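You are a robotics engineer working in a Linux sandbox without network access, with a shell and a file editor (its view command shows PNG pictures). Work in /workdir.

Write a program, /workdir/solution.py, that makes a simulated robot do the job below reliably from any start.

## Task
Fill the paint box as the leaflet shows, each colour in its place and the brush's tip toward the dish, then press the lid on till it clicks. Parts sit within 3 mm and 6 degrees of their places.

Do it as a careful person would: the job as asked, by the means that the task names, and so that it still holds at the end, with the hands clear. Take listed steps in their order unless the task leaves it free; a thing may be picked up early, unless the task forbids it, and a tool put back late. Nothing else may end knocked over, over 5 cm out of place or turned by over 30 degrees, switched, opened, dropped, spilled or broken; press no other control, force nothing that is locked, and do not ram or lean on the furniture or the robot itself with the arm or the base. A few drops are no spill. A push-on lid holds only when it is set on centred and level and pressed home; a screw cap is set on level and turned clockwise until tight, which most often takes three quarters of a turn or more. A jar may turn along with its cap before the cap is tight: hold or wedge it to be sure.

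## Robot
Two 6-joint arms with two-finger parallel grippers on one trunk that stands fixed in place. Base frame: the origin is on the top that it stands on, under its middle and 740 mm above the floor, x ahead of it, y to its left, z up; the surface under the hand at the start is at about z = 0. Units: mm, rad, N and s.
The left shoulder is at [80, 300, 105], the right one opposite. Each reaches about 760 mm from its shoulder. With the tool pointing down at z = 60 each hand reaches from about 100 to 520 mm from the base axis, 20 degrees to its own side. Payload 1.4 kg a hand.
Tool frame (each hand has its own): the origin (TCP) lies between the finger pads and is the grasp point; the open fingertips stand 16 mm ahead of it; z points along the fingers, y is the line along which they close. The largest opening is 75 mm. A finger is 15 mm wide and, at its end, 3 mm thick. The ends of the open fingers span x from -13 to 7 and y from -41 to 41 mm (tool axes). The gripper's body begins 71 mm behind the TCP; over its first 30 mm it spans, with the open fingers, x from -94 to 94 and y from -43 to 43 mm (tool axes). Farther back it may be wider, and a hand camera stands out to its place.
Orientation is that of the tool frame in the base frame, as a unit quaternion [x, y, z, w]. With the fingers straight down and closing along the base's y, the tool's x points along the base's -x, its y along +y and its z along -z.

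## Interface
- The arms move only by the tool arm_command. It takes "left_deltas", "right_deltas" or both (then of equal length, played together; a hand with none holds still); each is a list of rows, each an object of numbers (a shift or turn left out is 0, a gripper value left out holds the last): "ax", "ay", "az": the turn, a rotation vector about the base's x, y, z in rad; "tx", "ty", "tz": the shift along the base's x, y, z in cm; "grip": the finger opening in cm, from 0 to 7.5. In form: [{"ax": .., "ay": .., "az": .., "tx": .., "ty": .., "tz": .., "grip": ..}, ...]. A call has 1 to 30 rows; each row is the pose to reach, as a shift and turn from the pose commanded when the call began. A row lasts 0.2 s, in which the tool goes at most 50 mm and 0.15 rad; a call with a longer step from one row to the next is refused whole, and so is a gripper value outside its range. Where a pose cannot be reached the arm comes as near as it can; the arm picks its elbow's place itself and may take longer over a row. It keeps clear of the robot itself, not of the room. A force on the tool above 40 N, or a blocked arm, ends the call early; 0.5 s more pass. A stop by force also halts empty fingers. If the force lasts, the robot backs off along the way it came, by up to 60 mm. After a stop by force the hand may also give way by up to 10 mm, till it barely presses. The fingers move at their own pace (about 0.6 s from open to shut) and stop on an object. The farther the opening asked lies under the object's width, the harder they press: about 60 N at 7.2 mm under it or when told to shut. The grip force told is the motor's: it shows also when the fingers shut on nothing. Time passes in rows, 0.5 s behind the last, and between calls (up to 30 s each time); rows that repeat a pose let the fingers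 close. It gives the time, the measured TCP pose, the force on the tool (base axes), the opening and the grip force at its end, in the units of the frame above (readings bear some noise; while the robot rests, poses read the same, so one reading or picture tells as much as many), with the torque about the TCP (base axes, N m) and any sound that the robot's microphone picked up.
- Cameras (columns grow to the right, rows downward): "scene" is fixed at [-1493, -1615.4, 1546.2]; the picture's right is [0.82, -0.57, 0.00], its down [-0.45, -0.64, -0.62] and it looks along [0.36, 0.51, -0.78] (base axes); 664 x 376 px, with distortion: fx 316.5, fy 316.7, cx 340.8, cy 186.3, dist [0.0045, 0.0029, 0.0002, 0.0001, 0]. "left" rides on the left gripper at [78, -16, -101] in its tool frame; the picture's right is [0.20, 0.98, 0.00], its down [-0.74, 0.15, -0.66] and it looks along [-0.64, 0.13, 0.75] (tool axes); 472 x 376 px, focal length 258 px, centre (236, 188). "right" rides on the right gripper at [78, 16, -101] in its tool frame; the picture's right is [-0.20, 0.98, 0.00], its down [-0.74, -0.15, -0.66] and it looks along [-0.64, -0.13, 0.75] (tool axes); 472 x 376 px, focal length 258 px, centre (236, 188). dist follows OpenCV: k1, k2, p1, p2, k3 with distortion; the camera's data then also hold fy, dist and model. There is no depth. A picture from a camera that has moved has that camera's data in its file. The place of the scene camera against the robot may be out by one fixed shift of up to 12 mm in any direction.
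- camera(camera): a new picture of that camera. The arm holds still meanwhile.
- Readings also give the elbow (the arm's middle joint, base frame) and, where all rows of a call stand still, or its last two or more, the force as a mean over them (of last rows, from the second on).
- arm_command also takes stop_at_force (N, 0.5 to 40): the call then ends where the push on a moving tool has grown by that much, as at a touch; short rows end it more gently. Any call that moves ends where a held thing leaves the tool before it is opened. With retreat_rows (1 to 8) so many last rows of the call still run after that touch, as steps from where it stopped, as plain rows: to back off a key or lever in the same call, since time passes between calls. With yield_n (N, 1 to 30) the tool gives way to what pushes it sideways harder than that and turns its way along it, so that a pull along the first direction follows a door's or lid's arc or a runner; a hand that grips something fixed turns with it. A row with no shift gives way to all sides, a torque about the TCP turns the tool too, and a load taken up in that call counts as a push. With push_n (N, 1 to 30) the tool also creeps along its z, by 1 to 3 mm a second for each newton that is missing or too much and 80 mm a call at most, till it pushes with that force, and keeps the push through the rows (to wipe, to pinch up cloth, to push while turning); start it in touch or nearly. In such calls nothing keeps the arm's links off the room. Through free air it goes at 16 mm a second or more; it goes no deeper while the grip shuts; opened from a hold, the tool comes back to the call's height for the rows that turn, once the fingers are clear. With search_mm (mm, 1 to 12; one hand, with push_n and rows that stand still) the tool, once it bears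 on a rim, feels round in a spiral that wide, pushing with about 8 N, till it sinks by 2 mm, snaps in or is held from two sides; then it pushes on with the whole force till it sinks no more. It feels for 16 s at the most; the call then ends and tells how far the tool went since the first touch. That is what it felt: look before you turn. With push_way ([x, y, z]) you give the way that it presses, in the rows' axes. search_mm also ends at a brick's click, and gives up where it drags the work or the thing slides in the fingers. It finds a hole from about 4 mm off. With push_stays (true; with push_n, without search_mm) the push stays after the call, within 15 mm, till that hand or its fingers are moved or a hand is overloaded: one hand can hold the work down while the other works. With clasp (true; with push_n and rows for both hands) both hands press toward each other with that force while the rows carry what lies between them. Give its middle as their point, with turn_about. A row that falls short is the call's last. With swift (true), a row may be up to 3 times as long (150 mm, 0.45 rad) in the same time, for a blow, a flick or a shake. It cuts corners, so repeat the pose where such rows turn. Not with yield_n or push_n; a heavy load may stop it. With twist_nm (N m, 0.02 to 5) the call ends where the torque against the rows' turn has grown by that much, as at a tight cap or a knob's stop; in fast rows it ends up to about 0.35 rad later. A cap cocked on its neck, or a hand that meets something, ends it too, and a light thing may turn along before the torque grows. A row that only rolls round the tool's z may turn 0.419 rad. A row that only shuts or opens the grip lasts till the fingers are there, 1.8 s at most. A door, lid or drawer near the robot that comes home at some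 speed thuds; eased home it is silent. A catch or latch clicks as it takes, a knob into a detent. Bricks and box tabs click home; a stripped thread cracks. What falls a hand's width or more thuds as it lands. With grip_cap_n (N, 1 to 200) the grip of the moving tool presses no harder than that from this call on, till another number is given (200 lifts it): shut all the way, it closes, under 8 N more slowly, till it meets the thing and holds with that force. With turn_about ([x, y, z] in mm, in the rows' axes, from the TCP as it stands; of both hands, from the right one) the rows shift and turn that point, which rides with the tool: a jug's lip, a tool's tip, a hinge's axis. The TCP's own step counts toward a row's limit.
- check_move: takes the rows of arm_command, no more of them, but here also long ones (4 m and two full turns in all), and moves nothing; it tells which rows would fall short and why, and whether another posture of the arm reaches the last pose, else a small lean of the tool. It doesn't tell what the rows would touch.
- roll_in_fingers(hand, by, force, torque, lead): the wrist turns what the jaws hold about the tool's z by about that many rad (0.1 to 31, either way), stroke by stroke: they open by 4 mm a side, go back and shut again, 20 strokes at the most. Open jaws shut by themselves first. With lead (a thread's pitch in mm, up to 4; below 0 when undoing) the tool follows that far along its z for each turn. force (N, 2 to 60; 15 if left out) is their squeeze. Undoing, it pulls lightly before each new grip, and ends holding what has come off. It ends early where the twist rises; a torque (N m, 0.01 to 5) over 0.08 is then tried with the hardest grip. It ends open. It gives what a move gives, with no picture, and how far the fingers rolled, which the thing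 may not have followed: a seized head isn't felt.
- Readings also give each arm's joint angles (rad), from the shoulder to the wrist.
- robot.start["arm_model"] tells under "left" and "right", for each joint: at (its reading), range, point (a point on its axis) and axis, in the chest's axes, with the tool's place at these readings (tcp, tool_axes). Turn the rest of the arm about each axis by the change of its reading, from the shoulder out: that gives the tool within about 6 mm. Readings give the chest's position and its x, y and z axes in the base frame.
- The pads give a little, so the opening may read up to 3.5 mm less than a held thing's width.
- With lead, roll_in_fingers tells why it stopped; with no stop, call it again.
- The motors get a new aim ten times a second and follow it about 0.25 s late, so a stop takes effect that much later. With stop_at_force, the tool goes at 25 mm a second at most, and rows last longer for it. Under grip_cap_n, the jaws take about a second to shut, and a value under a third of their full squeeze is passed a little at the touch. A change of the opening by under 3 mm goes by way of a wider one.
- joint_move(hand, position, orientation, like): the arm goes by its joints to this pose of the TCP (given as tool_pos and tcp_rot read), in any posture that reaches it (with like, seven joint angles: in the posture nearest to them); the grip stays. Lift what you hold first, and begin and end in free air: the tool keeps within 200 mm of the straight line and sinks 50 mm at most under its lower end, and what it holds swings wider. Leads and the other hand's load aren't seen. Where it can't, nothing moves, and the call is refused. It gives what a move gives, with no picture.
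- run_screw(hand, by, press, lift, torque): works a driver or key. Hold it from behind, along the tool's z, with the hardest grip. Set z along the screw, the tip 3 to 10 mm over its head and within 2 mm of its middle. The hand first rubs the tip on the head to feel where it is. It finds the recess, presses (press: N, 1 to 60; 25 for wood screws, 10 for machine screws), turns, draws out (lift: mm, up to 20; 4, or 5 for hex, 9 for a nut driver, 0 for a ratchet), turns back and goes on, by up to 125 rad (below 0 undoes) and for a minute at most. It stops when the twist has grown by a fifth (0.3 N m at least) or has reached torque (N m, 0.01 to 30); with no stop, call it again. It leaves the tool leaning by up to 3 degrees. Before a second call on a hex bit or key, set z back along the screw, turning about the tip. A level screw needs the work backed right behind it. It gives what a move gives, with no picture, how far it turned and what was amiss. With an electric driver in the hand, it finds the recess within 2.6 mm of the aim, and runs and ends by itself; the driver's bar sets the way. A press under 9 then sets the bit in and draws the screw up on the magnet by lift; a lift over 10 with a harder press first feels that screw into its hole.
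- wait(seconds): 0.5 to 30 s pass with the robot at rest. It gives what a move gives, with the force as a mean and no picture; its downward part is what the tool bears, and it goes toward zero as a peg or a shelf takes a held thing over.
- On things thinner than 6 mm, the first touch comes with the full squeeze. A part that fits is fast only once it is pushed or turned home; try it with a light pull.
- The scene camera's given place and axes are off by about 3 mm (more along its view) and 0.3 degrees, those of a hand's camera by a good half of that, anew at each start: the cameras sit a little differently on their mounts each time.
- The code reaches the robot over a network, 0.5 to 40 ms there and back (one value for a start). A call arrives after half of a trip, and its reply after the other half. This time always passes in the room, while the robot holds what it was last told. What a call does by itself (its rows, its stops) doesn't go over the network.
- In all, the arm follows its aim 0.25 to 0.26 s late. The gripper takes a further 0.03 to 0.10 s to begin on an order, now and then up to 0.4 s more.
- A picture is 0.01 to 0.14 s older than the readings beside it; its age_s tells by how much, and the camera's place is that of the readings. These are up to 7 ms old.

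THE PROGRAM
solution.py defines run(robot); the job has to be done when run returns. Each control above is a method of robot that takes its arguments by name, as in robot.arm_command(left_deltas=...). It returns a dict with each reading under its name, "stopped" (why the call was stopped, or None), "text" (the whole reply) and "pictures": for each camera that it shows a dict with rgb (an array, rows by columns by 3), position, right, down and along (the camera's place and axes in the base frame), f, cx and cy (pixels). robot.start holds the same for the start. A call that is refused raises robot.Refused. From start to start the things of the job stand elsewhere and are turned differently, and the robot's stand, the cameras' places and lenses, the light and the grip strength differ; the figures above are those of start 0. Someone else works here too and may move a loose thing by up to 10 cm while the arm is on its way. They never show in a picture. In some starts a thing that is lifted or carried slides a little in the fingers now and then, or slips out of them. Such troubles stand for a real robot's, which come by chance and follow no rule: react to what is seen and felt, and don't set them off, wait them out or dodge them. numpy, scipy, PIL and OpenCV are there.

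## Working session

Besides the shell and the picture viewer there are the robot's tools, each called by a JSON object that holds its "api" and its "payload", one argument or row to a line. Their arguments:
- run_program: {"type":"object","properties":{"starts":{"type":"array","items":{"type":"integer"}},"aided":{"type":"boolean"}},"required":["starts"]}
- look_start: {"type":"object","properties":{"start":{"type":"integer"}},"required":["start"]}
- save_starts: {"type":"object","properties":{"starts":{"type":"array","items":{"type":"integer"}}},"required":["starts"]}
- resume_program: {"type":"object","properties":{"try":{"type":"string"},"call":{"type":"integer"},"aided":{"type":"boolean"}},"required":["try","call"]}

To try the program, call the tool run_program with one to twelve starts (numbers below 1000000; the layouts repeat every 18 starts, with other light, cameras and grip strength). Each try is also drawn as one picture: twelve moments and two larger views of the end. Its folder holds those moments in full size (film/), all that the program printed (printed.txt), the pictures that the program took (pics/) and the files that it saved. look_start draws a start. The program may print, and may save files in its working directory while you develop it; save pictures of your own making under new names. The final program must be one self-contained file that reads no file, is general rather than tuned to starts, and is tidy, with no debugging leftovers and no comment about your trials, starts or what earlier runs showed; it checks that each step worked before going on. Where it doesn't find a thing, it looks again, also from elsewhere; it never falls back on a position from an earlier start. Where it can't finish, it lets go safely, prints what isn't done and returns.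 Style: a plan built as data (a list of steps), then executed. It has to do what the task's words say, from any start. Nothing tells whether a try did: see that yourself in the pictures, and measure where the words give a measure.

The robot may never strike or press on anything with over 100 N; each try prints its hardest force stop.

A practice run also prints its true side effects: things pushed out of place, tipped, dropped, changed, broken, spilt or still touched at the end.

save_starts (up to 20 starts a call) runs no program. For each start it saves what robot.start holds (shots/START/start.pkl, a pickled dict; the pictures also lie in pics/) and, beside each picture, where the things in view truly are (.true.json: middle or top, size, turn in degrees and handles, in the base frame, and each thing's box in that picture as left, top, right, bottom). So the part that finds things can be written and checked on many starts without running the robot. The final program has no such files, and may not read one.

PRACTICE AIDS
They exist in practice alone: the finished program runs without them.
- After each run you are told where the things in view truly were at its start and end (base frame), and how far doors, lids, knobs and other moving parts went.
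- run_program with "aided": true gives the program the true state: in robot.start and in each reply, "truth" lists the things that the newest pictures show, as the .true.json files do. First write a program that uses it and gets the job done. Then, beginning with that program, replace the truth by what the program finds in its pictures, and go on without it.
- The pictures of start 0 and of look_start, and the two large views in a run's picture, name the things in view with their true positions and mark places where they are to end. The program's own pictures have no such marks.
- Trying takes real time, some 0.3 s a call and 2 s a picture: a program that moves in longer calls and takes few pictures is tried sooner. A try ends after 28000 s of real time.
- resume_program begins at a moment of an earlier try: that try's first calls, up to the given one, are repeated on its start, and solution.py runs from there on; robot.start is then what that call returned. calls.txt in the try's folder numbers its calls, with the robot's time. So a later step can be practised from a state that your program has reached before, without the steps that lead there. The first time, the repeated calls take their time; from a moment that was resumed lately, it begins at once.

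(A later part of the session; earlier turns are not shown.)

```bash
cd /workdir && cat src/e_world.py src/d_view.py
```

```text
# ---------------------------------------------------------------- finding and following the things

SLIDE = 2, 0.2, 1.5, 0.005, 0.08, 0.005  # how a thing may shift and turn between the fingers


class Thing(Frame):
    def __init__(self, belief, name, kind):
        super().__init__(belief, None, np.eye(4), np.ones(6))
        self.name, self.kind, self.known = name, kind, False

    @property
    def shaded(self):
        """Whether it lies in the shade of the fingers that hold it."""
        return bool(self.kind.held and self.parent and not isinstance(self.parent, Thing))

    @property
    def outline(self):
        return self.kind.held if self.shaded else self.kind.outline

    def play(self, by):
        """Shifts and turns that move its edges by about that much."""
        length, width, _ = self.kind.size
        return by * np.array([1, 1, 1, (self.kind is not BRUSH) / width, 1.5 / length, 1.5 / length])

    def within(self, other):
        return self is other or isinstance(self.parent, Thing) and self.parent.within(other)

    def hides(self, eye, points):
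        """Which points lie in the thing or behind it, as seen from the eye."""
        own = inverse(self.pose() @ SHEET if self.kind is LEAFLET else self.pose())
        x, y, z = self.kind.size
        low, high = ((-215, -5, -30), (215, 305, 0)) if self.kind is LEAFLET else ((-x / 2, -y / 2, 0), (x / 2, y / 2, z))
        eye, points = carry(own, eye), carry(own, points)
        a, b = ((np.add(side, margin) - points) / (eye - points + 1e-9) for side, margin in ((low, -0.7), (high, 0.7)))
        return np.maximum(np.minimum(a, b).max(-1), 0) < np.minimum(np.maximum(a, b).min(-1), 1)

    def distance(self, points):
        """How far the points lie outside the thing, as seen from above; below 0 inside it."""
        return off_block(carry(inverse(self.pose()), points)[..., :2], np.divide(self.kind.size[:2], 2))


class World:
    """All things of the job, and how pictures correct what is believed of them."""

    def __init__(self, belief):
        kinds = {"leaflet": LEAFLET, "lid": LID, "box": BOX, "rail": RAIL, "one tray": TRAY, "other tray": TRAY,
                 "brush": BRUSH, **dict.fromkeys(PAINTS, PAN), "dish": DISH, "rest": REST}
        self.belief = belief
        self.things = {name: Thing(belief, name, kind) for name, kind in kinds.items()}

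    def others(self, *but):
        return [thing for thing in self.things.values() if thing.known and thing not in but]

    def beneath(self, thing):
        """What the fingers may come close to when they take the thing."""
        kinds = (BOX, RAIL) if thing.pose()[2, 3] > 5 else ()
        return [other for other in self.others() if other.kind in kinds or (thing.kind, other.kind) == (BRUSH, REST)]

    def under(self, thing, place):
        """What the thing would lie on at that place."""
        return [other for other in self.others() if other.kind in (TRAY, LID, BOX, RAIL) and other.distance(place) < 0
                and not other.within(thing) and other.pose()[2, 3] < 15 and thing.kind not in (TRAY, LEAFLET)]

    def floor(self, thing, place):
        tops = [4.0 if other.kind is TRAY else other.pose()[2, 3] + other.kind.size[2] for other in self.under(thing, place)]
        return max(tops, default=0.0)

    def lay(self, thing, x, y, yaw, askew):
        """Takes the thing to lie loose at about that place. The brush may lie on its rest."""
        z, rest = self.floor(thing, (x, y, 0)), self.things["rest"]
        doubt = thing.play(4)[2:5] if askew or z > 4 else [0.15, 0.002, 0.002]
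        if thing.kind is BRUSH and not (rest.known and rest.distance((x, y, 0)) > 0):
            z, doubt[0] = max(z, 8.8), 1.5
        thing.assume(None, flat(x, y, z, yaw), (3, 3, *doubt, min(0.02 + 3 / thing.kind.size[0], 0.1)))

    def visible(self, view, thing, T):
        """Which points of the thing's outline would show with it at T in the camera's frame."""
        outline, eye = thing.outline, inverse(T)[:3, 3]
        seen, camera = carry(T @ outline.facing(eye), outline.points), view.hand.camera.pose()
        visible = (unit(eye - outline.points) * outline.shows).sum(1) > (0.25 if thing.shaded else 0.05)
        visible |= ~outline.shows.any(1)
        visible &= view.shows(view.pixels(seen), not thing.shaded) & (seen[:, 2] > 20) & (norm(seen) < 520)
        for other in self.others(thing) if visible.any() else []:
            visible[visible] = ~other.hides(camera[:3, 3], carry(camera, seen[visible]))
        return visible

    def match(self, view, thing):
        """The fit of the thing near where it is believed to be, or None if too little of it can show."""
        expected, rows = thing.seen_from(view.hand.camera)
        outline, visible = thing.outline, self.visible(view, thing, expected)
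        if visible.sum() < 24:
            return None
        doubt = 4 * rows @ self.belief.P @ rows.T + np.diag([0.3, 0.3, 0.3, 0.003, 0.003, 0.003]) ** 2
        points, _, ways = view.trace(outline, expected, visible)
        slopes = view.slopes(points, expected, ways)
        reach = 1.5 * np.sqrt(np.percentile((slopes @ doubt * slopes).sum(1), 90))
        starts = view.alignments(outline, expected, visible, int(min(reach + 1, 24)), min(doubt[5, 5] ** 0.5, 0.12))
        fits = []
        for T in itertools.chain([expected], starts if reach > 2 else []):
            shown = self.visible(view, thing, T)
            if shown.sum() >= max(24, 0.6 * visible.sum()):
                fits.append(view.fit(outline, T, shown, expected, doubt, (3, 2, 1.5, 1.5)))
                if fits[-1].share > 0.92:
                    break
        return max(fits, key=lambda fit: fit.share)

    @staticmethod
    def evidence(view, frame, fit, blur):
        """A fit as rows and misses for the filter."""
        T, rows = frame.seen_from(view.hand.camera)
        sight = unit(inverse(T)[:3, 3])
        floor = block_diag(blur[0] ** 2 * np.eye(3) + blur[1] ** 2 * np.outer(sight, sight),
                           np.diag([3 * blur[2], 3 * blur[2], blur[2] / 2]) ** 2)
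        covariance = np.linalg.inv(fit.information + 1e-6 * np.eye(6))
        whiten = np.linalg.inv(np.linalg.cholesky((covariance + covariance.T) / 2 + floor))
        return whiten @ rows, whiten @ (offset(T, fit.T) + covariance @ fit.pull)

    def paint_of(self, view, T):
        """The paint of a pan at T in the camera's frame."""
        pixels = view.pixels(carry(T, patch(4, 5, PAN.size[2], 3)))
        return list(PAINTS)[nearest(np.median(view.sample(view.tint, pixels[None])[0], 0), PAINTS)]

    @staticmethod
    def bristles(view, T):
        """How plainly a bright ferrule and a dark tip show on a brush at T in the camera's frame."""
        spots = grid((41, 45, 49, 61, 63, 65), (0, -6.5, 6.5), [4.5]).reshape(6, 3, 3)
        pixels = view.pixels(carry(T @ BRUSH.outline.facing(inverse(T)[:3, 3]), spots))
        ferrule, tip = np.log(abs(view.sample(view.channels["white"], pixels)) + 15).reshape(2, 3, 3).mean(1)
        slender = max(ferrule[0] - ferrule[1:].max(), tip[1:].min() - tip[0])
        return min(ferrule[0] - tip[0], slender) * view.shows(pixels).all()

    def credit(self, view, thing, fit):
        """How plainly the fit shows the thing where it was expected: 1 at best, 0 if it is not to be believed."""
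        surprise = self.belief.surprise(*self.evidence(view, thing, fit, thing.kind.blur))
        wrong_paint = thing.kind is PAN and not thing.shaded and self.paint_of(view, fit.T) != thing.name
        return 0.0 if fit.share < 0.6 or wrong_paint else (2 * fit.share - 1) * max(1 - surprise / 60, 0)

    def follow(self, view, thing):
        """Corrects the belief by the thing's outline, and gives the fit's credit, or None if the thing is out of view."""
        fit = thing.kind.outline and self.match(view, thing)
        credit = fit and self.credit(view, thing, fit)
        if credit:
            self.belief.absorb(lambda: self.evidence(view, thing, fit, thing.kind.blur))
        return credit

    def track(self, view, thing):
        """Follows a thing with all that is in it, and gives those of them that are seen.

        Pans go first, as their colours make them hard to mistake. If one of the things fits poorly, all may have
        been pushed. Some of them are then tried as the first to be found anew.
        """
        def attempt(first):
            order = sorted(family, key=lambda other: (other is not first, other.kind is not PAN))
            credits = {other: self.follow(view, other) for other in order}
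            return {other: credit for other, credit in credits.items() if credit is not None}

        family, before = [other for other in self.others() if other.within(thing)], self.belief.state()
        credits, state = attempt(None), self.belief.state()
        to_beat = sum(credits.values()) + 0.3 + 0.02 * len(credits)
        for first in dict.fromkeys([*sorted(credits, key=credits.get, reverse=True)[:2], thing]):
            if min(credits.values(), default=1) > 0.4:
                break
            self.belief.restore(before)
            thing.loosen(SLIDE if thing.parent else (3, 3, 0, 0, 0, 0.02 + 3 / thing.kind.size[0]))
            if sum((anew := attempt(first)).values()) > to_beat:
                credits, state, to_beat = anew, self.belief.state(), sum(anew.values())
        self.belief.restore(state)
        return [other for other in credits if credits[other]]

    def take_in(self, view):
        """Corrects the belief by a picture, and gives the things that it shows about where they were believed."""
        outermost = [thing for thing in self.others() if not isinstance(thing.parent, Thing)]
        return [seen for thing in outermost for seen in self.track(view, thing)]

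    def sight_fingers(self, view):
        """Corrects the camera's place on the hand by the outline of the fingers."""
        hand, outline = view.hand, fingers(view.gap)
        expected = inverse(hand.camera.T)
        doubt = np.diag([3, 3, 3, 0.003, 0.003, 0.003]) ** 2
        fit = view.fit(outline, expected, slice(None), expected, doubt, (12, 8, 5, 3, 2, 1.5))
        if fit.share > 0.6:
            self.belief.absorb(lambda: self.evidence(view, hand.tool, fit, (0.2, 0.5, 0.01)))

    def calibrate(self, views):
        """A first estimate of the arms' errors: a pan seen in several pictures lies at one place."""
        sightings = {paint: [] for paint in PAINTS if paint != "grey"}
        for view in views:
            view.hand.place(*view.joints)
            for paint, seen in sightings.items():
                seen += [(view, pixel, view.ground(pixel, PAN.size[2])) for pixel in view.blobs(paint)]
        agreed = []
        for paint, seen in sightings.items():
            group = max(([b for b in seen if norm(b[2] - a[2]) < 50] for a in seen), key=len, default=[])
            if len(group) > 1:
                self.things[paint].assume(None, flat(*group[0][2][:2]), (100, 100, 1.5, 0, 0, 0))
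                agreed += [(self.things[paint], view, pixel) for view, pixel, _ in group]
        widths = iter((60, 30, 15, 8, 5, 4, 4))

        def measure():
            width, all_rows, all_misses = next(widths), [], []
            for pan, view, pixel in agreed:
                view.hand.linkage.place(*view.joints)
                T, rows = pan.seen_from(view.hand.camera)
                top = np.array([Z * PAN.size[2]] * 2)
                miss = pixel - view.pixels(carry(T, top[0]))
                weight = 0.4 / (1 + (norm(miss) / width) ** 2)
                all_rows.append(weight * view.slopes(top, T, np.eye(2)) @ rows)
                all_misses.append(weight * miss)
            return np.vstack(all_rows), np.concatenate(all_misses)

        if agreed:
            self.belief.absorb(measure, rounds=7)
            self.belief.P *= 2

    def pan_places(self, pan, views, askew):
        """Places (x, y, yaw) at which a patch of the pan's paint has a pan's outline."""
        tilt = 0.3 if askew else 0.01
        places, doubt = [], np.diag([3, 3, 3, tilt, tilt, 0.3]) ** 2
        for view in views:
            view.hand.place(*view.joints)
            for pixel in view.blobs(pan.name):
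                z = self.floor(pan, view.ground(pixel, PAN.size[2]))
                x, y, _ = view.ground(pixel, z + PAN.size[2])
                camera, fits = view.hand.camera.pose(), []
                for yaw in np.arange(6) * np.pi / 6:
                    T = inverse(camera) @ flat(x, y, z, yaw)
                    visible = self.visible(view, pan, T)
                    if visible.sum() >= 24:
                        fits.append(view.fit(PAN.outline, T, visible, T, doubt, (2.5, 2, 1.5)))
                best = max(fits, key=lambda fit: fit.share, default=None)
                if best and best.share > 0.7:
                    places.append((best.share, *(camera @ best.T)[:2, 3], yaw_of(camera @ best.T)))
        distinct = []
        for _, *place in sorted(places, reverse=True):
            if all(norm(np.subtract(place, other)[:2]) > 8 or abs(wrap(place[2] - other[2], np.pi)) > 0.4 for other in distinct):
                distinct.append(place)
        return distinct

    def mark_places(self, thing, views, cell=3.0):
        """Places (x, y, yaw) at which the pictures, laid flat, have the colours of the thing's marks."""
        colour, having, lacking = thing.kind.marks
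        points = np.r_[having, lacking]
        weights = np.r_[np.ones(len(having)) / len(having), -np.ones(len(lacking)) / len(lacking)]
        cells = np.dstack(np.meshgrid(*(np.arange(*ends, cell) for ends in AREA.T), 0, indexing="ij"))
        maps = {}
        for z in set(points[:, 2]):
            total, count = 0, 1e-3
            for view in views:
                view.hand.place(*view.joints)
                seen = carry(inverse(view.hand.camera.pose()), cells + Z * z)
                weight = view.overlooks(cells + Z * z) * (300 / np.maximum(norm(seen), 300)) ** 6
                total += weight * (2 * view.sample(view.colour_map(colour), view.pixels(seen)) - 1)
                count += weight
            maps[z] = (total / count).astype(np.float32)
        half = int(norm(points[:, :2]).max() / cell) + 1
        best, yaws, peaks = np.zeros(cells.shape[:2]), np.zeros(cells.shape[:2]), []
        for yaw in np.arange(0, thing.kind.period, 2 / half):
            at, merits = (carry(flat(0, 0, 0, yaw), points)[:, :2] / cell).round().astype(int) + half, 0
            for z in maps:
                stencil = np.zeros((2 * half + 1,) * 2, np.float32)
                np.add.at(stencil, tuple(at.T), weights * (points[:, 2] == z))
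                merits += cv2.filter2D(maps[z], -1, stencil, borderType=cv2.BORDER_CONSTANT)
            best, yaws = np.maximum(best, merits), np.where(merits > best, yaw, yaws)
        for other in self.others(thing):
            best *= other.kind not in (thing.kind, LEAFLET) or other.distance(cells) > 0
        while best.max() > 0.35 and len(peaks) < 16:
            i, j = np.unravel_index(best.argmax(), best.shape)
            x, y, yaw = *cells[i, j, :2], yaws[i, j]
            peaks.append((best[i, j] * (0.7 if self.under(thing, cells[i, j]) else 1), x, y, yaw))
            if thing.kind in (BOX, BRUSH):  # their colours hardly tell one end from the other
                peaks.append((peaks[-1][0], *carry(flat(x, y, 0, yaw), 2 * HANDLE * (thing.kind is BRUSH))[:2], yaw + np.pi))
            best[off_block(carry(inverse(flat(x, y, 0, yaw)), cells), np.divide(thing.kind.size, 2)) < 8] = 0
        return [place for _, *place in sorted(peaks, reverse=True)[:8 if thing.kind is DISH else 4]]

    def merit(self, thing, place, views, askew):
        """How well these pictures bear out that the thing lies at that place, with all that is in it."""
        self.lay(thing, *place, askew)
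        family = [other for other in self.things.values() if other.within(thing)]
        beyond_ends = carry(thing.pose(), np.outer((1, -1), X) * 0.6 * thing.kind.size[0])
        fits, plain, pinned = [], False, False
        for view in views:
            view.hand.place(*view.joints)
            seen = {other: fit for other in family if (fit := self.match(view, other)) and self.credit(view, other, fit)}
            fits += seen.values()
            plain |= sum(fit.extent for fit in seen.values() if fit.share > 0.72) > 0.5
            if thing.kind is BRUSH:
                pinned |= bool(seen) and self.bristles(view, seen[thing].T) > 0.45
            elif any(other.kind is PAN for other in family):
                pinned |= any(other.kind in (PAN, LID) for other in seen)
            else:
                pinned |= bool(seen) and view.overlooks(beyond_ends).any()
        on_something = thing.T[2, 3] > 7.5
        return plain * pinned * sum((fit.share - 0.6) * fit.extent for fit in fits) / (4 if on_something else 1)

    def discover(self, thing, views, askew=False):
        """Searches these pictures all over for the thing. If it is not in them, the belief stays."""
        before = self.belief.state()
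        places = self.pan_places(thing, views, askew) if thing.kind is PAN else self.mark_places(thing, views)
        merits = [self.merit(thing, place, views, askew) if thing.kind.outline else 1 for place in places]
        if max(merits, default=0) <= 0:
            self.belief.restore(before)
            return False
        self.lay(thing, *places[np.argmax(merits)], askew)
        thing.known = True
        for view in views:
            view.hand.place(*view.joints)
            for other in self.others():
                if other.within(thing):
                    self.follow(view, other)
        rest = self.things["rest"]
        if thing.kind is BRUSH and not rest.known:
            rest.T, rest.known = flat(*carry(thing.T, HANDLE)[:2], 0, yaw_of(thing.T)), True
        return True

    def rediscover(self, thing, view):
        thing.known = False
        return any(self.discover(thing, [view], askew) for askew in (False, True))
# ---------------------------------------------------------------- pictures


def hue(rgb):
    """Colour features in which brightness counts little."""
    logs = np.log(np.asarray(rgb, np.float32) / 180 + 0.08)
    return logs - 0.7 * logs.mean(-1, keepdims=True)


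def nearest(rgb, colours):
    """The index of the nearest of these colours."""
    known = hue([np.add(colour, glare) for colour in colours.values() for glare in GLARES])
    return ((known ** 2).sum(1) - 2 * hue(np.maximum(rgb, 0)) @ known.T).argmin(-1) // len(GLARES)


@dataclass
class Fit:
    T: np.ndarray  # the thing in the camera's frame
    information: np.ndarray  # how firmly the edges fix it
    pull: np.ndarray  # where the edges alone would take it, times the information
    share: float  # of the visible outline, how much lies on an edge of the picture
    extent: float  # how much of the outline is visible


class View:
    """A picture of a hand camera, with the state of the arm that took it."""

    def __init__(self, picture, hand):
        self.hand, self.joints, self.gap = hand, (hand.linkage.q, hand.linkage.play), hand.gap
        self.rgb = picture["rgb"].astype(np.float32)
        self.focal, self.middle = picture["f"], np.array([picture["cx"], picture["cy"]]) - 0.5
        red, green, blue = np.moveaxis(self.rgb + 8, 2, 0)
        self.channels = dict(grey=self.rgb.mean(2), white=self.rgb.min(2), cool=200 * (blue / red) ** 2,
                             unred=200 * ((green + 30) / (red + 30)) ** 2)
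        self.gripper = self.gripper_mask()

    def gripper_mask(self):
        finger = ([(7, 0, 15), (7, 1.5, 15), (-7, 0, 15), (-7, 1.5, 15), (7, 0, -15), (7, 7, -15), (-27, 0, -15)],
                  [(7, 0, -15), (7, 7, -15), (-27, 0, -15), (8, 24, -54), (8, 24, -72), (8, 0, -72), (-60, 0, -72),
                   (-45, 0, -38), (-45, 15, -60)])
        slide = [(6, -38, -62), (6, 22, -62), (6, -38, -80), (6, 22, -80), (-50, -38, -62)]
        hulls = [(part + Y * self.gap / 2) * (1, side, 1) for part in finger for side in (1, -1)]
        hulls += [(slide + Y * self.gap / 2) * (1, self.hand.sign, 1), grid((-8, -60), (-48, 48), (-69, -110))]
        mask = np.zeros(self.rgb.shape[:2], np.uint8)
        for hull in hulls:
            corners = self.pixels(carry(inverse(self.hand.camera.T), hull))
            cv2.fillConvexPoly(mask, cv2.convexHull(corners.round().astype(np.int32)), 1)
        return cv2.dilate(mask, np.ones((5, 5), np.uint8)) > 0

    def pixels(self, points):
        return points[..., :2] / np.maximum(points[..., 2:], 1) * self.focal + self.middle

    def ground(self, pixels, z):
        """Where these pixels lie at that height, in the base frame."""
        camera = self.hand.camera.pose()
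        rays = np.insert((pixels - self.middle) / self.focal, 2, 1, -1) @ camera[:3, :3].T
        return camera[:3, 3] + rays * (z - camera[2, 3]) / np.minimum(rays[..., 2:], -1e-3)

    def shows(self, pixels, past_gripper=True):
        column, row = np.moveaxis(pixels.round().astype(int), -1, 0)
        height, width = self.gripper.shape
        inside = (column > 2) & (row > 2) & (column < width - 3) & (row < height - 3)
        return inside & ~(past_gripper & self.gripper[row * inside, column * inside])

    def overlooks(self, points):
        """Which points of the base frame lie in the picture, and not behind the hand or its load."""
        camera, load = self.hand.camera.pose(), self.hand.load
        shown = self.shows(self.pixels(carry(inverse(camera), points)))
        return shown & ~load.hides(camera[:3, 3], points) if load else shown

    @staticmethod
    def sample(image, pixels):
        return cv2.remap(image, pixels.astype(np.float32), None, cv2.INTER_CUBIC, borderMode=cv2.BORDER_REPLICATE)

    @cached_property
    def on_table(self):
        places = self.ground(np.dstack(np.indices(self.gripper.shape)[::-1]), PAN.size[2])[..., :2]
        return ((places > AREA[0]) & (places < AREA[1])).all(2) & ~self.gripper

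    @cached_property
    def tint(self):
        """The picture with the light divided out, by the colour of the bare table nearby."""
        logs = np.log(self.rgb + 8)
        light = logs.mean(2)
        cast = logs - light[..., None]
        warmth = cast[..., 0] - cast[..., 2]
        area = self.on_table if self.on_table.any() else ~self.gripper
        pale = area & (light >= np.percentile(light[area], 40))
        pale &= warmth <= np.percentile(warmth[pale], 60)
        bare = area & (norm(cast - np.median(cast[pale], 0)) < 0.09) & (light > np.median(light[pale]) - 0.6)
        sums = np.dstack([self.rgb, np.ones_like(light)]) * (bare[..., None] + np.float32(1e-6))
        sums = cv2.resize(sums, None, fx=1 / 8, fy=1 / 8, interpolation=cv2.INTER_AREA)
        sums = cv2.GaussianBlur(sums, (0, 0), 2) + 0.02 * cv2.GaussianBlur(sums, (0, 0), 8) + 1e-4 * sums.mean((0, 1))
        return 180 * self.rgb / (1 + cv2.resize(sums[..., :3] / sums[..., 3:], light.shape[::-1]))

    @cached_property
    def labels(self):
        return np.vstack([nearest(band, COLOURS) for band in np.array_split(self.tint, 16)]).astype(np.uint8)

    def colour_map(self, colour):
        """From 0 to 1: how far each pixel has that colour."""
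        if colour == "china":
            return np.clip((self.tint[..., 2] - 150) / 70, 0, 1)
        if colour == "steel":
            return np.clip(self.tint[..., 2] / (self.tint[..., 0] + 1) * 10 - 10.7, 0, 1)
        if colour == "lacquer":
            red, green, blue = np.moveaxis(self.tint, 2, 0)
            return np.clip((red - green - abs(green - blue)) / (red + 20) / 0.15 - 1, 0, 1)
        return (self.labels == list(COLOURS).index(colour)).astype(np.float32)

    def blobs(self, paint):
        """The middles of all patches of that paint that are as large as a pan."""
        mask = (self.colour_map(paint) * self.on_table).astype(np.uint8)
        _, _, boxes, middles = cv2.connectedComponentsWithStats(mask)
        found = []
        for (x, y, w, h, count), middle in zip(boxes[1:], middles[1:]):
            if count > 25 and self.shows(grid((x, x + w), (y, y + h))).all():
                a, b, c = self.ground(middle + [(0, 0), (1, 0), (0, 1)], PAN.size[2])
                if 120 < count * norm(np.cross(b - a, c - a)) < 450 and count > 0.35 * w * h:
                    found.append(middle)
        return found

    def trace(self, outline, T, visible):
        """The visible outline at T: its points, their pixels and the way to their brighter side."""
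        F = outline.facing(inverse(T)[:3, 3])
        points, U = outline.points[visible], T @ F
        pixels = self.pixels(carry(U, points))
        across = unit(self.pixels(carry(U, points + outline.along[visible])) - pixels)[:, ::-1] * (1, -1)
        brighter = self.pixels(carry(U, points + outline.bright[visible])) - pixels
        return carry(F, points), pixels, across * np.sign((brighter * across).sum(1, keepdims=True))

    def slopes(self, points, T, ways):
        """How far each point's pixel goes along its way for a step of the pose T."""
        seen = carry(T, points)
        shift = (np.c_[ways, -(ways * seen[:, :2]).sum(1) / seen[:, 2]] * self.focal / seen[:, 2:]) @ T[:3, :3]
        return np.c_[shift, np.cross(points, shift)]

    def nearest_edges(self, channel, pixels, ways, reach):
        """From each pixel along its way: the place of a near rise in brightness, and its weight."""
        steps = np.arange(-reach - 1, reach + 1.01, 0.5)
        lines = pixels[:, None] + steps[:, None] * ways[:, None]
        aside = ways[:, None, ::-1] * (1, -1)
        values = sum(self.sample(self.channels[channel], lines + k * aside) for k in (-1.2, 0, 1.2)) / 3
        rise, steps = values[:, 2:] - values[:, :-2], steps[1:-1]
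        contrast = np.maximum(rise, 0) / (abs(values[:, 1:-1]) + 25)
        peaks = (rise[:, 1:-1] >= rise[:, :-2]) & (rise[:, 1:-1] > rise[:, 2:])
        merit = peaks * (np.sqrt(contrast) * np.exp(-0.8 * (steps / reach) ** 2))[:, 1:-1]
        i, k = np.arange(len(pixels)), merit.argmax(1) + 1
        a, b, c = rise[i, k - 1], rise[i, k], rise[i, k + 1]
        distance = steps[k] + 0.5 * np.clip(0.5 * (a - c) / np.minimum(a - 2 * b + c, -1e-6), -1, 1)
        return pixels + distance[:, None] * ways, np.clip((contrast[i, k] - 0.015) / 0.06, 0, 1) * merit.any(1)

    def alignments(self, outline, T, visible, reach, turn):
        """The three poses within reach pixels and that turn of T at which the outline meets the most edges."""
        down, right = np.gradient(cv2.GaussianBlur(np.log(self.channels[outline.channel] + 25), (0, 0), 0.9))
        scale = ~self.gripper / (np.hypot(right, down) + 0.04)
        right, down = np.pad(right * scale, reach), np.pad(down * scale, reach)
        shifts = np.arange(-reach, reach + 1)
        middle = pose(outline.points[visible].mean(0))
        chosen = np.flatnonzero(visible)[::visible.sum() // 150 + 1]
        angles = np.linspace(-turn, turn, 2 * int(turn / 0.02) + 1) * (turn > 0.02)
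        turned, merits = [T @ middle @ flat(0, 0, 0, angle) @ inverse(middle) for angle in angles], []
        for U in turned:
            _, pixels, ways = self.trace(outline, U, chosen)
            inside = self.shows(pixels)
            (column, row), ways = pixels[inside].round().astype(int).T + reach, ways[inside]
            at = row[:, None, None] + shifts[:, None], column[:, None, None] + shifts
            merits.append(np.tensordot(ways[:, 0], right[at], 1) + np.tensordot(ways[:, 1], down[at], 1))
        merits, seen = np.array(merits), (T @ middle)[:3, 3]
        for _ in range(3):
            i, row, column = np.unravel_index(merits.argmax(), merits.shape)
            yield swung(seen, seen + np.r_[shifts[[column, row]], 0] * seen[2] / self.focal) @ turned[i]
            merits[:, np.hypot(shifts[:, None] - shifts[row], shifts - shifts[column]) < 3.5] = -np.inf

    def fit(self, outline, T, visible, expected, doubt, reaches):
        """Draws the outline from T onto the picture's edges. It is expected at a pose with that covariance.

        A seventh unknown is how far bright areas bleed into dark ones.
        """
        prior, bleed = block_diag(np.linalg.inv(doubt), 1 / 0.15 ** 2), 0.0
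        for reach in reaches:
            points, pixels, ways = self.trace(outline, T, visible)
            found, strength = self.nearest_edges(outline.channel, pixels, ways, reach)
            for width in (0.8, 0.45, 0.3):
                misses = ((found - self.pixels(carry(T, points))) * ways).sum(1) - bleed
                slopes = np.c_[self.slopes(points, T, ways), np.ones(len(points))]
                weighed = slopes.T * strength / (1 + (misses / (reach * width)) ** 2) ** 2 / 0.5 ** 2
                information, pull = weighed @ slopes, weighed @ misses
                step = np.linalg.solve(information + prior, pull + prior @ np.r_[offset(T, expected), -bleed])
                T, bleed = nudged(T, step[:6]), bleed + step[6]
        met = (abs(misses - slopes @ step) < 0.7) & (strength > 0.15)
        crosswise = abs(outline.along[visible, 1]) > 0.7
        pull -= information @ step
        through_bleed = information[:6, 6] / (information[6, 6] + prior[6, 6])
        return Fit(T, information[:6, :6] - np.outer(through_bleed, information[6, :6]),
                   pull[:6] - through_bleed * (pull[6] - prior[6, 6] * bleed),
                   min(met.mean(), (met[crosswise].sum() + 4) / (crosswise.sum() + 4)), len(points) / outline.at_once)
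```

```bash
cd /workdir && cat dev/sum.sh dev/n.sh; cat dev/rec.py dev/full.py; ls; ls runs 2>/dev/null | tail -20; df -h /workdir | tail -1
```

```text
#!/bin/bash
# sum.sh NNN : setbacks etc. of all starts of a run
for r in /workdir/runs/$1_start*; do r=$(basename $r); echo "== $r pecks $(grep -c aimed /workdir/runs/$r/notes.txt) relays $(grep -c RELAY /workdir/runs/$r/notes.txt)"; W=${W:-120} /workdir/dev/n.sh $r | awk '/SETBACK/{if(p ~ /insp|down/)print p} /SETBACK|REVIEWED|REPLY|REFUSED|Error|search |missing \[./{print} {p=$0}' | sed 's/SETBACK the/!/; s/does not lie flat in its place/notflat/; s/is not where it was/gone/'; done
#!/bin/bash
# n.sh run [from to] : compact notes
awk -v a=${2:-0} -v b=${3:-99999} '$1>=a && $1<=b' /workdir/runs/$1/notes.txt | grep -v 'head pan' | sed 's/array//; s/  */ /g; s/\. / /g; s/\.\]/]/g; s/\[ /[/g; s/ \]/]/g; s/-0 /0 /g; s/inspected/insp/' | cut -c1-${W:-150}
# ---- dev recorder
import sys, pickle, time, traceback
LOG = []
TRUTH = {}
TRUE = {'leaflet':'paint box leaflet','lid':'paint box lid','box':'paint box','rail':'pan rail','brush':'paint brush','dish':'mixing dish',**{p:p+' paint pan' for p in PAINTS}}
np.set_printoptions(precision=2, suppress=True, linewidth=200)
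NOTES = open('notes.txt', 'w')
def note(*a):
    print(len(LOG), *[np.round(x, 2) if isinstance(x, float) else x for x in a], file=NOTES, flush=True)
def tpose(n):
    t = TRUTH[TRUE[n]]; return flat(*t['centre'][:2], t['foot_top_z'][0], np.radians(t['yaw']))
def trel(n, m):
    if TRUE[n] not in TRUTH or TRUE[m] not in TRUTH: return None
    T = inverse(tpose(m)) @ tpose(n); t = TRUTH[TRUE[n]]
    return np.r_[T[:3, 3], np.degrees(wrap(yaw_of(T), np.pi)), t['tilt'], t['foot_top_z'][1]].round(1)
class Rec:
    def __init__(s, r):
        s.r = r; s.start = r.start; s.Refused = r.Refused
    def __getattr__(s, name):
        def f(**kw):
            try: o = getattr(s.r, name)(**kw)
            except s.Refused as e: note('REFUSED', name, e); raise
            for t in o.get('truth') or []: TRUTH[t['name']] = t
            fr = sys._getframe(1); who = []
            while fr and fr.f_code.co_name != 'carry_out':
                if len(fr.f_code.co_name) > 2 and fr.f_code.co_name not in ('play', 'put_in', 'bring'): who.append(fr.f_code.co_name)
                fr = fr.f_back
            LOG.append(dict(name=name, kw=kw, o=o, who='<'.join(who[:3])))
            if name == 'arm_command':
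                ex = [l for l in o['text'].split('\n') if not l.startswith(('left_', 'right_', 'chest', 'clock', 'left joints', 'right joints', 'stops so far', 'head'))]
                if ex or o['stopped']: note('REPLY', o['stopped'], ex)
            return o
        return f
def recorded(body):
    def run(robot):
        t0 = time.process_time()
        try: body(Rec(robot))
        except Exception: traceback.print_exc(); note(traceback.format_exc())
        print('calls', len(LOG), 'pics', sum(l['name'] == 'camera' for l in LOG), 'cpu', round(time.process_time() - t0))
        pickle.dump(dict(log=LOG, start=robot.start), open('log.pkl', 'wb'))
    return run
def spy(w):
    seen = {}; cur = {}
    def wrapm(o, name, after=None, before=None):
        g = getattr(o, name)
        def f(*a, **k):
            if before: before(*a)
            r = None
            try: r = g(*a, **k); return r
            finally:
                if after: after(r, *a)
        setattr(o, name, f)
    def state(r, arm):
        e = [l for l in LOG if l['name'] == 'camera'][-1]
        e['state'] = dict(side=arm.side, gap=arm.gap, mount=arm.camera.T, cam=arm.camera.pose(), need=[cur['step'].part] if cur else [], load=arm.load and arm.load.name, seen=dict(seen), poses={t.name: t.pose() for t in w.world.others()})
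    def rel():
        st = cur['step']; t = w.things[st.part]
        return six(min((offset(s, t.pose()) for s in st.seats(w.things)), key=lambda o: abs(o[5]))).round(1)
    def kit(): return ''.join({True: n[0].upper(), False: n[0], None: '-'}[seen.get(n)] for n in ('box', 'rail', cur['step'].part))
    def looked(r, arm):
        state(r, arm)
        if cur.pop('down', 0): note('  down', kit(), rel(), 'F', arm.reply[arm.side + '_wrist_force'][2], trel(cur['step'].part, 'box'))
    wrapm(w.world, 'follow', lambda r, v, t: seen.__setitem__(t.name, None if r is None else False))
    wrapm(w, 'snap', state, lambda arm: seen.clear())
    wrapm(w.world, 'take_in', lambda r, v: (seen.update({t.name: True for t in r or []}), looked(r, v.hand)))
    wrapm(w, 'search', lambda r, t: note('search', t.name, t.known, t.pose()[:3, 3].round(), TRUTH.get(TRUE[t.name], {}).get('centre')), lambda t: note('searching', t.name))
    wrapm(w, 'seize', None, lambda t, c: note('pick', t.name, c.arm.side, 'direct' if len(c.stops) > 1 else 'RELAY', 'cost', round(c.cost, 1), 'grasp', round(c.grasp.cost, 1), c.grasp.width, c.opening, t.pose()[:3, 3].round()))
    wrapm(w, 'line_up', lambda r, arm, rim: (note('  aimed', kit(), rel()), cur.__setitem__('down', 1)))
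    wrapm(w, 'inspect', lambda r, arm, st: note('  inspected', kit(), cur.pop('rel', None), trel(st.part, 'box')))
    wrapm(w, 'lift_of', lambda r, st: st is cur.get('step') and cur.__setitem__('rel', (round(float(r), 1), rel())))
    wrapm(w, 'set_aside', lambda r, arm, *a: note('aside', w.things[cur['step'].part].pose()[:3, 3].round()))
    return cur
def six(v): return np.r_[v[:3], np.degrees(v[3:])]
_Worker = Worker
def Worker(robot):
    w = _Worker(robot); cur = spy(w); cur['step'] = PLAN[0]; survey = w.survey; recover = w.recover; inspect = w.inspect
    def s(): survey(); note('missing', [n for n in w.things if not w.things[n].known])
    def r():
        e = sys.exc_info()[1]
        if e: note('SETBACK', e)
        recover()
    def i(arm, st): cur['step'] = st; inspect(arm, st)
    w.survey = s; w.recover = r; w.inspect = i
    class Done(set):
        def add(s, st):
            set.add(s, st); n = next((x for x in PLAN if x not in s and x.seat), None)
            if n: cur['step'] = n
            if st.skill.__name__ == 'review':
                E = {x.part: trel(x.part, 'box') for x in s if x.seat}
                top = dict(rail=14, brush=15, dish=18)
                bad = {n: e for n, e in E.items() if e is not None and (abs(e[5] - top.get(n, 20)) > 1.1 or n in ORDER and abs(e[0] + 17.5 - SLOTS[ORDER.index(n)]) > 2.5)}
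                note('REVIEWED', bad)
    w.done = Done()
    return w
import sys
run = recorded(run)
dev
pics
runs
shots
solution.py
src
start0
024_start3
024_start36
024_start37
024_start38
024_start43
024_start48
024_start49
024_start50
024_start51
024_start52
024_start53
024_start6
025_start36
025_start37
025_start43
025_start48
025_start49
025_start51
025_start52
025_start53
/dev/vda        252G  8.7G   73G  11% /
```

```bash
cd /workdir && cat src/c_belief.py; W=135 dev/n.sh 025_start53 280 500
```

```text
# ---------------------------------------------------------------- where things are believed to be


class Belief:
    """A Kalman filter over the arms' errors and all poses. Each node keeps its own estimate."""

    def __init__(self):
        self.P, self.nodes = np.zeros((0, 0)), []

    def add(self, node, sigmas):
        self.P = block_diag(self.P, np.diag(np.square(sigmas)))
        self.nodes.append(node)
        return slice(len(self.P) - len(sigmas), len(self.P))

    def state(self):
        return self.P.copy(), [dict(vars(node)) for node in self.nodes]

    def restore(self, state):
        self.P = state[0].copy()
        for node, values in zip(self.nodes, state[1]):
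            vars(node).update(values)

    def loosen(self, node, sigmas, keep=1.0):
        """Adds doubt to a node, of whose old doubt only the share keep stays."""
        self.P[node.at] *= np.reshape(keep, (-1, 1))
        self.P[:, node.at] *= keep
        self.P[node.at, node.at] += np.diag(np.square(sigmas))

    def recast(self, node, rows):
        """The node's error is from now on this mix of the errors so far."""
        self.P[node.at] = rows @ self.P
        self.P[:, node.at] = self.P @ rows.T

    def surprise(self, rows, misses):
        return misses @ np.linalg.solve(rows @ self.P @ rows.T + np.eye(len(misses)), misses)

    def absorb(self, measure, rounds=2):
        """measure() gives rows and misses, both in units of their noise."""
        moved = np.zeros(len(self.P))
        for _ in range(rounds):
            rows, misses = measure()
            spread = rows @ self.P
            gain = np.linalg.solve(spread @ rows.T + np.eye(len(misses)), spread).T
            step = gain @ (misses + rows @ moved) - moved
            moved += step
            for node in self.nodes:
                node.shift(step[node.at])
        self.P -= gain @ spread
        self.P = (self.P + self.P.T) / 2


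class Frame:
    """An estimated pose T in a parent frame, or in the base frame."""

    def __init__(self, belief, parent, T, sigmas):
        self.belief, self.parent, self.T = belief, parent, T
        self.at = belief.add(self, sigmas)

    def shift(self, step):
        self.T = nudged(self.T, step)

    def pose(self):
        return self.parent.pose() @ self.T if self.parent else self.T

    def rows(self):
        """How the pose depends on all the errors."""
        if self.parent:
            rows = adjoint(inverse(self.T)) @ self.parent.rows()
        else:
            rows = np.zeros((6, len(self.belief.P)))
        rows[:, self.at] = np.eye(6)
        return rows

    def seen_from(self, other):
        """The pose in another frame, and its rows."""
        if other is None:
            return self.pose(), self.rows()
        T = inverse(other.pose()) @ self.pose()
        return T, self.rows() - adjoint(inverse(T)) @ other.rows()

    def attach(self, parent):
        self.T, rows = self.seen_from(parent)
        self.parent = parent
        self.belief.recast(self, rows)

    def loosen(self, sigmas, keep=1.0):
        self.belief.loosen(self, sigmas, keep)

    def assume(self, parent, T, sigmas):
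        self.parent, self.T = parent, T
        self.loosen(sigmas, keep=0.0)


JOINTS = [0, 1, 3, 4, 5, 6]


class Chain:
    """An arm's kinematics, as its motors have them."""

    def __init__(self, start, side):
        model = start["arm_model"][side]
        chest = pose(start["chest position"], np.transpose(start["chest axes"]))
        self.zero = np.array(model["at"])[JOINTS]
        self.low, self.high = np.array(model["range"])[JOINTS].T
        self.points = carry(chest, model["point"])[JOINTS]
        self.axes = unit(np.array(model["axis"])[JOINTS] @ chest[:3, :3].T)
        self.tool = chest @ pose(model["tcp"], rot(rotvec(np.transpose(model["tool_axes"]))))

    def links(self, q):
        """The tool's pose, and each joint's axis and a point on it."""
        T, axes, points = np.eye(4), np.empty((6, 3)), np.empty((6, 3))
        for i, (axis, point) in enumerate(zip(self.axes, self.points)):
            axes[i], points[i] = T[:3, :3] @ axis, carry(T, point)
            R = rot(axis * (q[i] - self.zero[i]))
            T = T @ pose(point - R @ point, R)
        return T @ self.tool, axes, points

    def reach(self, q):
        """The tool's pose, and its step (in its own frame) for a step of each joint."""
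        T, axes, points = self.links(q)
        return T, np.c_[np.cross(axes, T[:3, 3] - points) @ T[:3, :3], axes @ T[:3, :3]].T

    def solve(self, T, q, margin=0.0):
        """The joints near q that reach T and keep that margin to their limits, or None."""
        scale = np.array([1, 1, 1, 200, 200, 200])
        for _ in range(25):
            now, steps = self.reach(q)
            miss, steps = scale * offset(now, T), scale[:, None] * steps
            if norm(miss) < 0.01:
                return q
            change = np.linalg.solve(steps.T @ steps + 25 * np.eye(6), steps.T @ miss)
            q, before = np.clip(q + change / max(1, abs(change).max() / 0.5), self.low + margin, self.high - margin), q
            if abs(q - before).max() < 1e-4 * min(norm(miss), 10):
                break
        return None


class Linkage:
    """An arm's true kinematics: each joint is off by an offset, a slope, its play and its sag."""

    MIDDLE = np.array([0, 0, 1.6, 1, 1.57, 0])
    PLAY = 1e-3 * np.array([2.7, 1.0, 1.0, 2, 2, 2])
    USUAL = 1e-3 * np.array([[0] * 6, [0] * 6, [-2.5, -0.2, -0.8, -1.8, -2, -2], [0] * 6])
    DOUBT = 1e-3 * np.array([[15, 20, 25, 30, 30, 55], [15] * 6, [0.8] * 6, [0, 15, 15, 15, 15, 0]])

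    def __init__(self, belief, chain):
        self.belief, self.chain, self.errors = belief, chain, self.USUAL.flatten()
        self.at = belief.add(self, self.DOUBT.ravel())
        self.place(chain.zero, np.zeros(6))

    def causes(self, q, play):
        T, steps = self.chain.reach(q)
        lever = -T[2, :3] @ steps[:3] / 300
        return np.hstack([np.eye(6), np.diag(q - self.MIDDLE), np.diag(play), np.diag(lever)])

    def place(self, q, play):
        self.q, self.play, self.mix = q, play, self.causes(q, play)
        self.shift(0)

    def shift(self, step):
        self.errors = self.errors + step
        self.T, self.steps = self.chain.reach(self.q + self.mix @ self.errors)

    def pose(self):
        return self.T

    def rows(self):
        rows = np.zeros((6, len(self.belief.P)))
        rows[:, self.at] = self.steps @ self.mix
        return rows


class Hand:
    """The estimated frames of one hand: its tool and its camera."""

    MOUNT = pose((77.5, -16.1, -100.8), rot((-0.5996, -0.4881, 1.3036)))
    WANDER = np.array([0.8, 0.8, 0.8, 0.004, 0.004, 0.004])

    def __init__(self, belief, start, side):
        self.side, self.sign = side, 1 if side == "left" else -1
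        self.chain = Chain(start, side)
        self.linkage = Linkage(belief, self.chain)
        self.tool = Frame(belief, self.linkage, np.eye(4), self.WANDER)
        mount = np.diag([1, self.sign, 1, 1]) @ self.MOUNT @ np.diag([self.sign, 1, 1, 1])
        self.camera = Frame(belief, self.tool, mount, [1.7, 1.7, 2.5, 0.003, 0.003, 0.003])
        self.gap, self.load = start[side + "_finger_gap"], None

    def read(self, reply):
        """Takes in a reply's readings. The tool's place is read more finely than the joints."""
        q = np.array(reply[self.side + "_joint angles"])[JOINTS]
        told = pose(reply[self.side + "_tool_pos"], Rotation.from_quat(reply[self.side + "_tcp_rot"]).as_matrix())
        T, steps = self.chain.reach(q)
        weighed = steps.T / np.array([0.08, 0.08, 0.08, 8e-4, 8e-4, 8e-4]) ** 2
        q = q + np.linalg.solve(weighed @ steps + np.eye(6) / 7e-4 ** 2, weighed @ offset(T, told))
        self.gap = reply[self.side + "_finger_gap"]
        self.place(q, np.clip(self.linkage.play + (q - self.linkage.q) / Linkage.PLAY, -1, 1))

    def place(self, q, play):
        """What the linkage leaves unexplained changes as the joints move."""
        keep = np.exp(-(norm(q - self.linkage.q) + 0.005) / 0.6)
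        self.linkage.place(q, play)
        self.tool.T = nudged(np.eye(4), keep * offset(np.eye(4), self.tool.T))
        self.tool.loosen(self.WANDER * np.sqrt(1 - keep ** 2), keep)
280 down BR- [-0.6 -0.8 -0.6 -2.4 0.2 -0.2] F 1.4 [-46 7 9 0 2 20]
288 insp BRP (0.7, ([0.1, -0.3, 0.6, 0 , 0.1, -0.1])) [-46 7 9 0 0 20]
293 pick purple right direct cost 2.3 grasp 1.5 19 35.0 [451 -60 -0]
318 SETBACK the right arm does not reach there
327 SETBACK the right arm does not reach there
336 SETBACK the right arm does not reach there
345 SETBACK the right arm does not reach there
354 SETBACK the right arm does not reach there
363 SETBACK the right arm does not reach there
372 SETBACK the right arm does not reach there
381 SETBACK the right arm does not reach there
390 SETBACK the right arm does not reach there
399 SETBACK the right arm does not reach there
406 SETBACK the purple has slid in the fingers
421 aside [159 -3 0]
426 pick purple left direct cost 0.0 grasp 0.0 19 35.0 [159 -3 0]
450 aimed BR- [2 -0.3 7.8 0.6 -0.4 0.6]
452 down BR- [2.7 0.7 3.5 1.5 -1.1 0.6] F 6.6 [-30 7 13 1 1 24]
465 aimed BR- [3 -0.1 6.4 0.9 -1 0.7]
467 down BR- [2.8 0.4 3.7 1.3 -1.4 0.6] F 6.1 [-30 7 13 1 1 24]
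473 aimed BR- [1.4 0.1 7.3 0.7 -0.6 0.7]
475 down BR- [2.4 1.1 3.6 1.4 -1.1 0.7] F 6.7 [-30 7 13 1 1 24]
479 aimed BR- [2.3 0.1 6.8 0.7 -0.9 0.7]
481 down BR- [2.7 1.1 3.6 1.3 -1.3 0.7] F 5.0 [-31 7 13 1 1 24]
489 insp BRP (6.1, ([-0.7, -0.5, 4.3, -1.3, 11.6, 0.9])) [-28 8 9 2 20 25]
```

```bash
cd /workdir && cat dev/calls.py; python3 dev/calls.py 025_start53 436 470; cat runs/025_start53/printed.txt; ls runs/025_start53
```

```text
import sys;sys.path.insert(0,'/workdir/dev')
from show import *
d=load(sys.argv[1]);a,b=int(sys.argv[2]),int(sys.argv[3])
for i in range(a-1,min(b,len(d['log']))):
    e=d['log'][i];o=e['o']
    if e['name']=='check_move': continue
    k='right' if 'right_deltas' in e['kw'] else 'left';tr={t['name']:t for t in o.get('truth') or []}
    print(i+1,e.get('who',e['name'][:3]).split('<')[0],len(e['kw'].get(k+'_deltas',[])),*([o.get(k+'_tool_pos'),o.get(k+'_wrist_force'),o.get(k+'_finger_gap')] if e['name']!='camera' else []),*[(l['centre'],l['yaw'],l['foot_top_z'],l['tilt']) for n in sys.argv[4:] if (l:=tr.get(TRUE[n]))])
436 nudge 4 [175.0, -15.8, 25.7] [0.0, 0.3, 1.1] 35.0
437 snap 0
438 grip 3 [174.8, -15.8, 25.6] [-0.7, 0.8, 1.0] 18.0
439 move 12 [173.5, -15.0, 72.2] [0.1, 0.2, -1.4] 18.0
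441 move 12 [305.7, 170.1, 79.3] [1.6, -2.0, 0.6] 18.0
442 snap 0
443 move 5 [302.2, 168.3, 51.1] [0.1, -0.3, 1.3] 18.0
444 snap 0
445 move 5 [304.8, 170.0, 47.0] [0.0, 0.3, 1.9] 18.0
446 nudge 4 [305.4, 169.1, 45.1] [-0.6, -0.3, 0.8] 18.0
447 nudge 4 [306.9, 168.0, 40.3] [-0.7, 0.3, -0.1] 18.0
448 nudge 4 [305.9, 168.9, 40.3] [0.9, -0.5, 0.8] 18.0
449 nudge 4 [306.6, 168.6, 40.2] [0.2, 1.1, 1.2] 18.0
450 snap 0
451 lower 6 [305.7, 169.2, 35.3] [-3.2, -0.3, 6.6] 18.0
452 snap 0
453 lower 6 [306.5, 169.0, 39.2] [1.8, -0.9, 0.2] 18.0
454 nudge 4 [305.8, 169.6, 39.3] [1.1, -2.3, -0.1] 18.0
455 nudge 4 [307.0, 169.7, 39.3] [0.3, -0.7, -0.3] 18.0
456 nudge 4 [306.3, 168.5, 38.8] [2.0, -0.2, -0.3] 18.0
457 nudge 4 [305.4, 170.1, 39.2] [0.3, -0.8, -0.5] 18.0
458 nudge 4 [306.2, 169.6, 39.2] [0.5, -1.3, 0.8] 18.0
459 nudge 4 [306.3, 169.6, 39.2] [0.3, -0.3, 1.0] 18.0
460 snap 0
461 nudge 4 [306.1, 169.7, 39.2] [1.0, -1.1, 0.8] 18.0
462 nudge 4 [306.2, 169.9, 39.2] [0.7, -1.7, 0.7] 18.0
463 nudge 4 [306.2, 170.0, 39.2] [0.8, -0.4, -0.1] 18.0
464 nudge 4 [306.6, 170.1, 39.3] [1.5, -2.0, 1.0] 18.0
465 snap 0
466 lower 6 [305.6, 170.4, 35.7] [-0.4, -0.9, 6.1] 18.0
467 snap 0
468 lower 6 [307.0, 169.9, 39.2] [1.8, -1.5, -0.3] 18.0
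469 nudge 4 [306.0, 168.9, 40.3] [0.4, -1.4, -0.5] 18.0
470 nudge 4 [304.8, 169.0, 40.0] [0.3, -0.6, 0.6] 18.0
Stopped, as the purple does not lie flat in its place. Not done: put in purple, put in blue, put in teal, put in green, put in brown, put in black, put in brush, put in dish, review box, put in lid, press home lid.
calls 495 pics 110 cpu 45
calls.txt
film
film.png
log.pkl
notes.txt
pics
printed.txt
solution.py
```

```bash
cd /workdir && W=135 dev/n.sh 025_start51 570 760; FULL=1 python3 dev/show.py 025_start51 580 586 623 648 && echo ok
```

```text
587 SETBACK the black is not between the fingers
593 pick black left RELAY cost 0.2 grasp 0.0 16 32.0 [185 601 -0]
596 SETBACK there is too little room beside the black
603 pick black left direct cost 0.8 grasp 0.7 19 35.0 [186 596 -0]
624 SETBACK the black is not between the fingers
632 pick black left direct cost 0.9 grasp 0.7 19 35.0 [187 593 1]
648 SETBACK the left hand came down on something
656 pick black left direct cost 1.7 grasp 0.0 19 35.0 [187 592 2]
669 SETBACK the left hand came down on something
677 pick black left direct cost 2.6 grasp 1.5 19 35.0 [186 592 2]
703 SETBACK the black is not between the fingers
711 pick black left direct cost 2.9 grasp 1.5 19 35.0 [186 592 2]
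730 SETBACK the black is not between the fingers
738 pick black left direct cost 3.9 grasp 0.7 19 35.0 [187 592 2]
759 SETBACK the black is not between the fingers
ok
```

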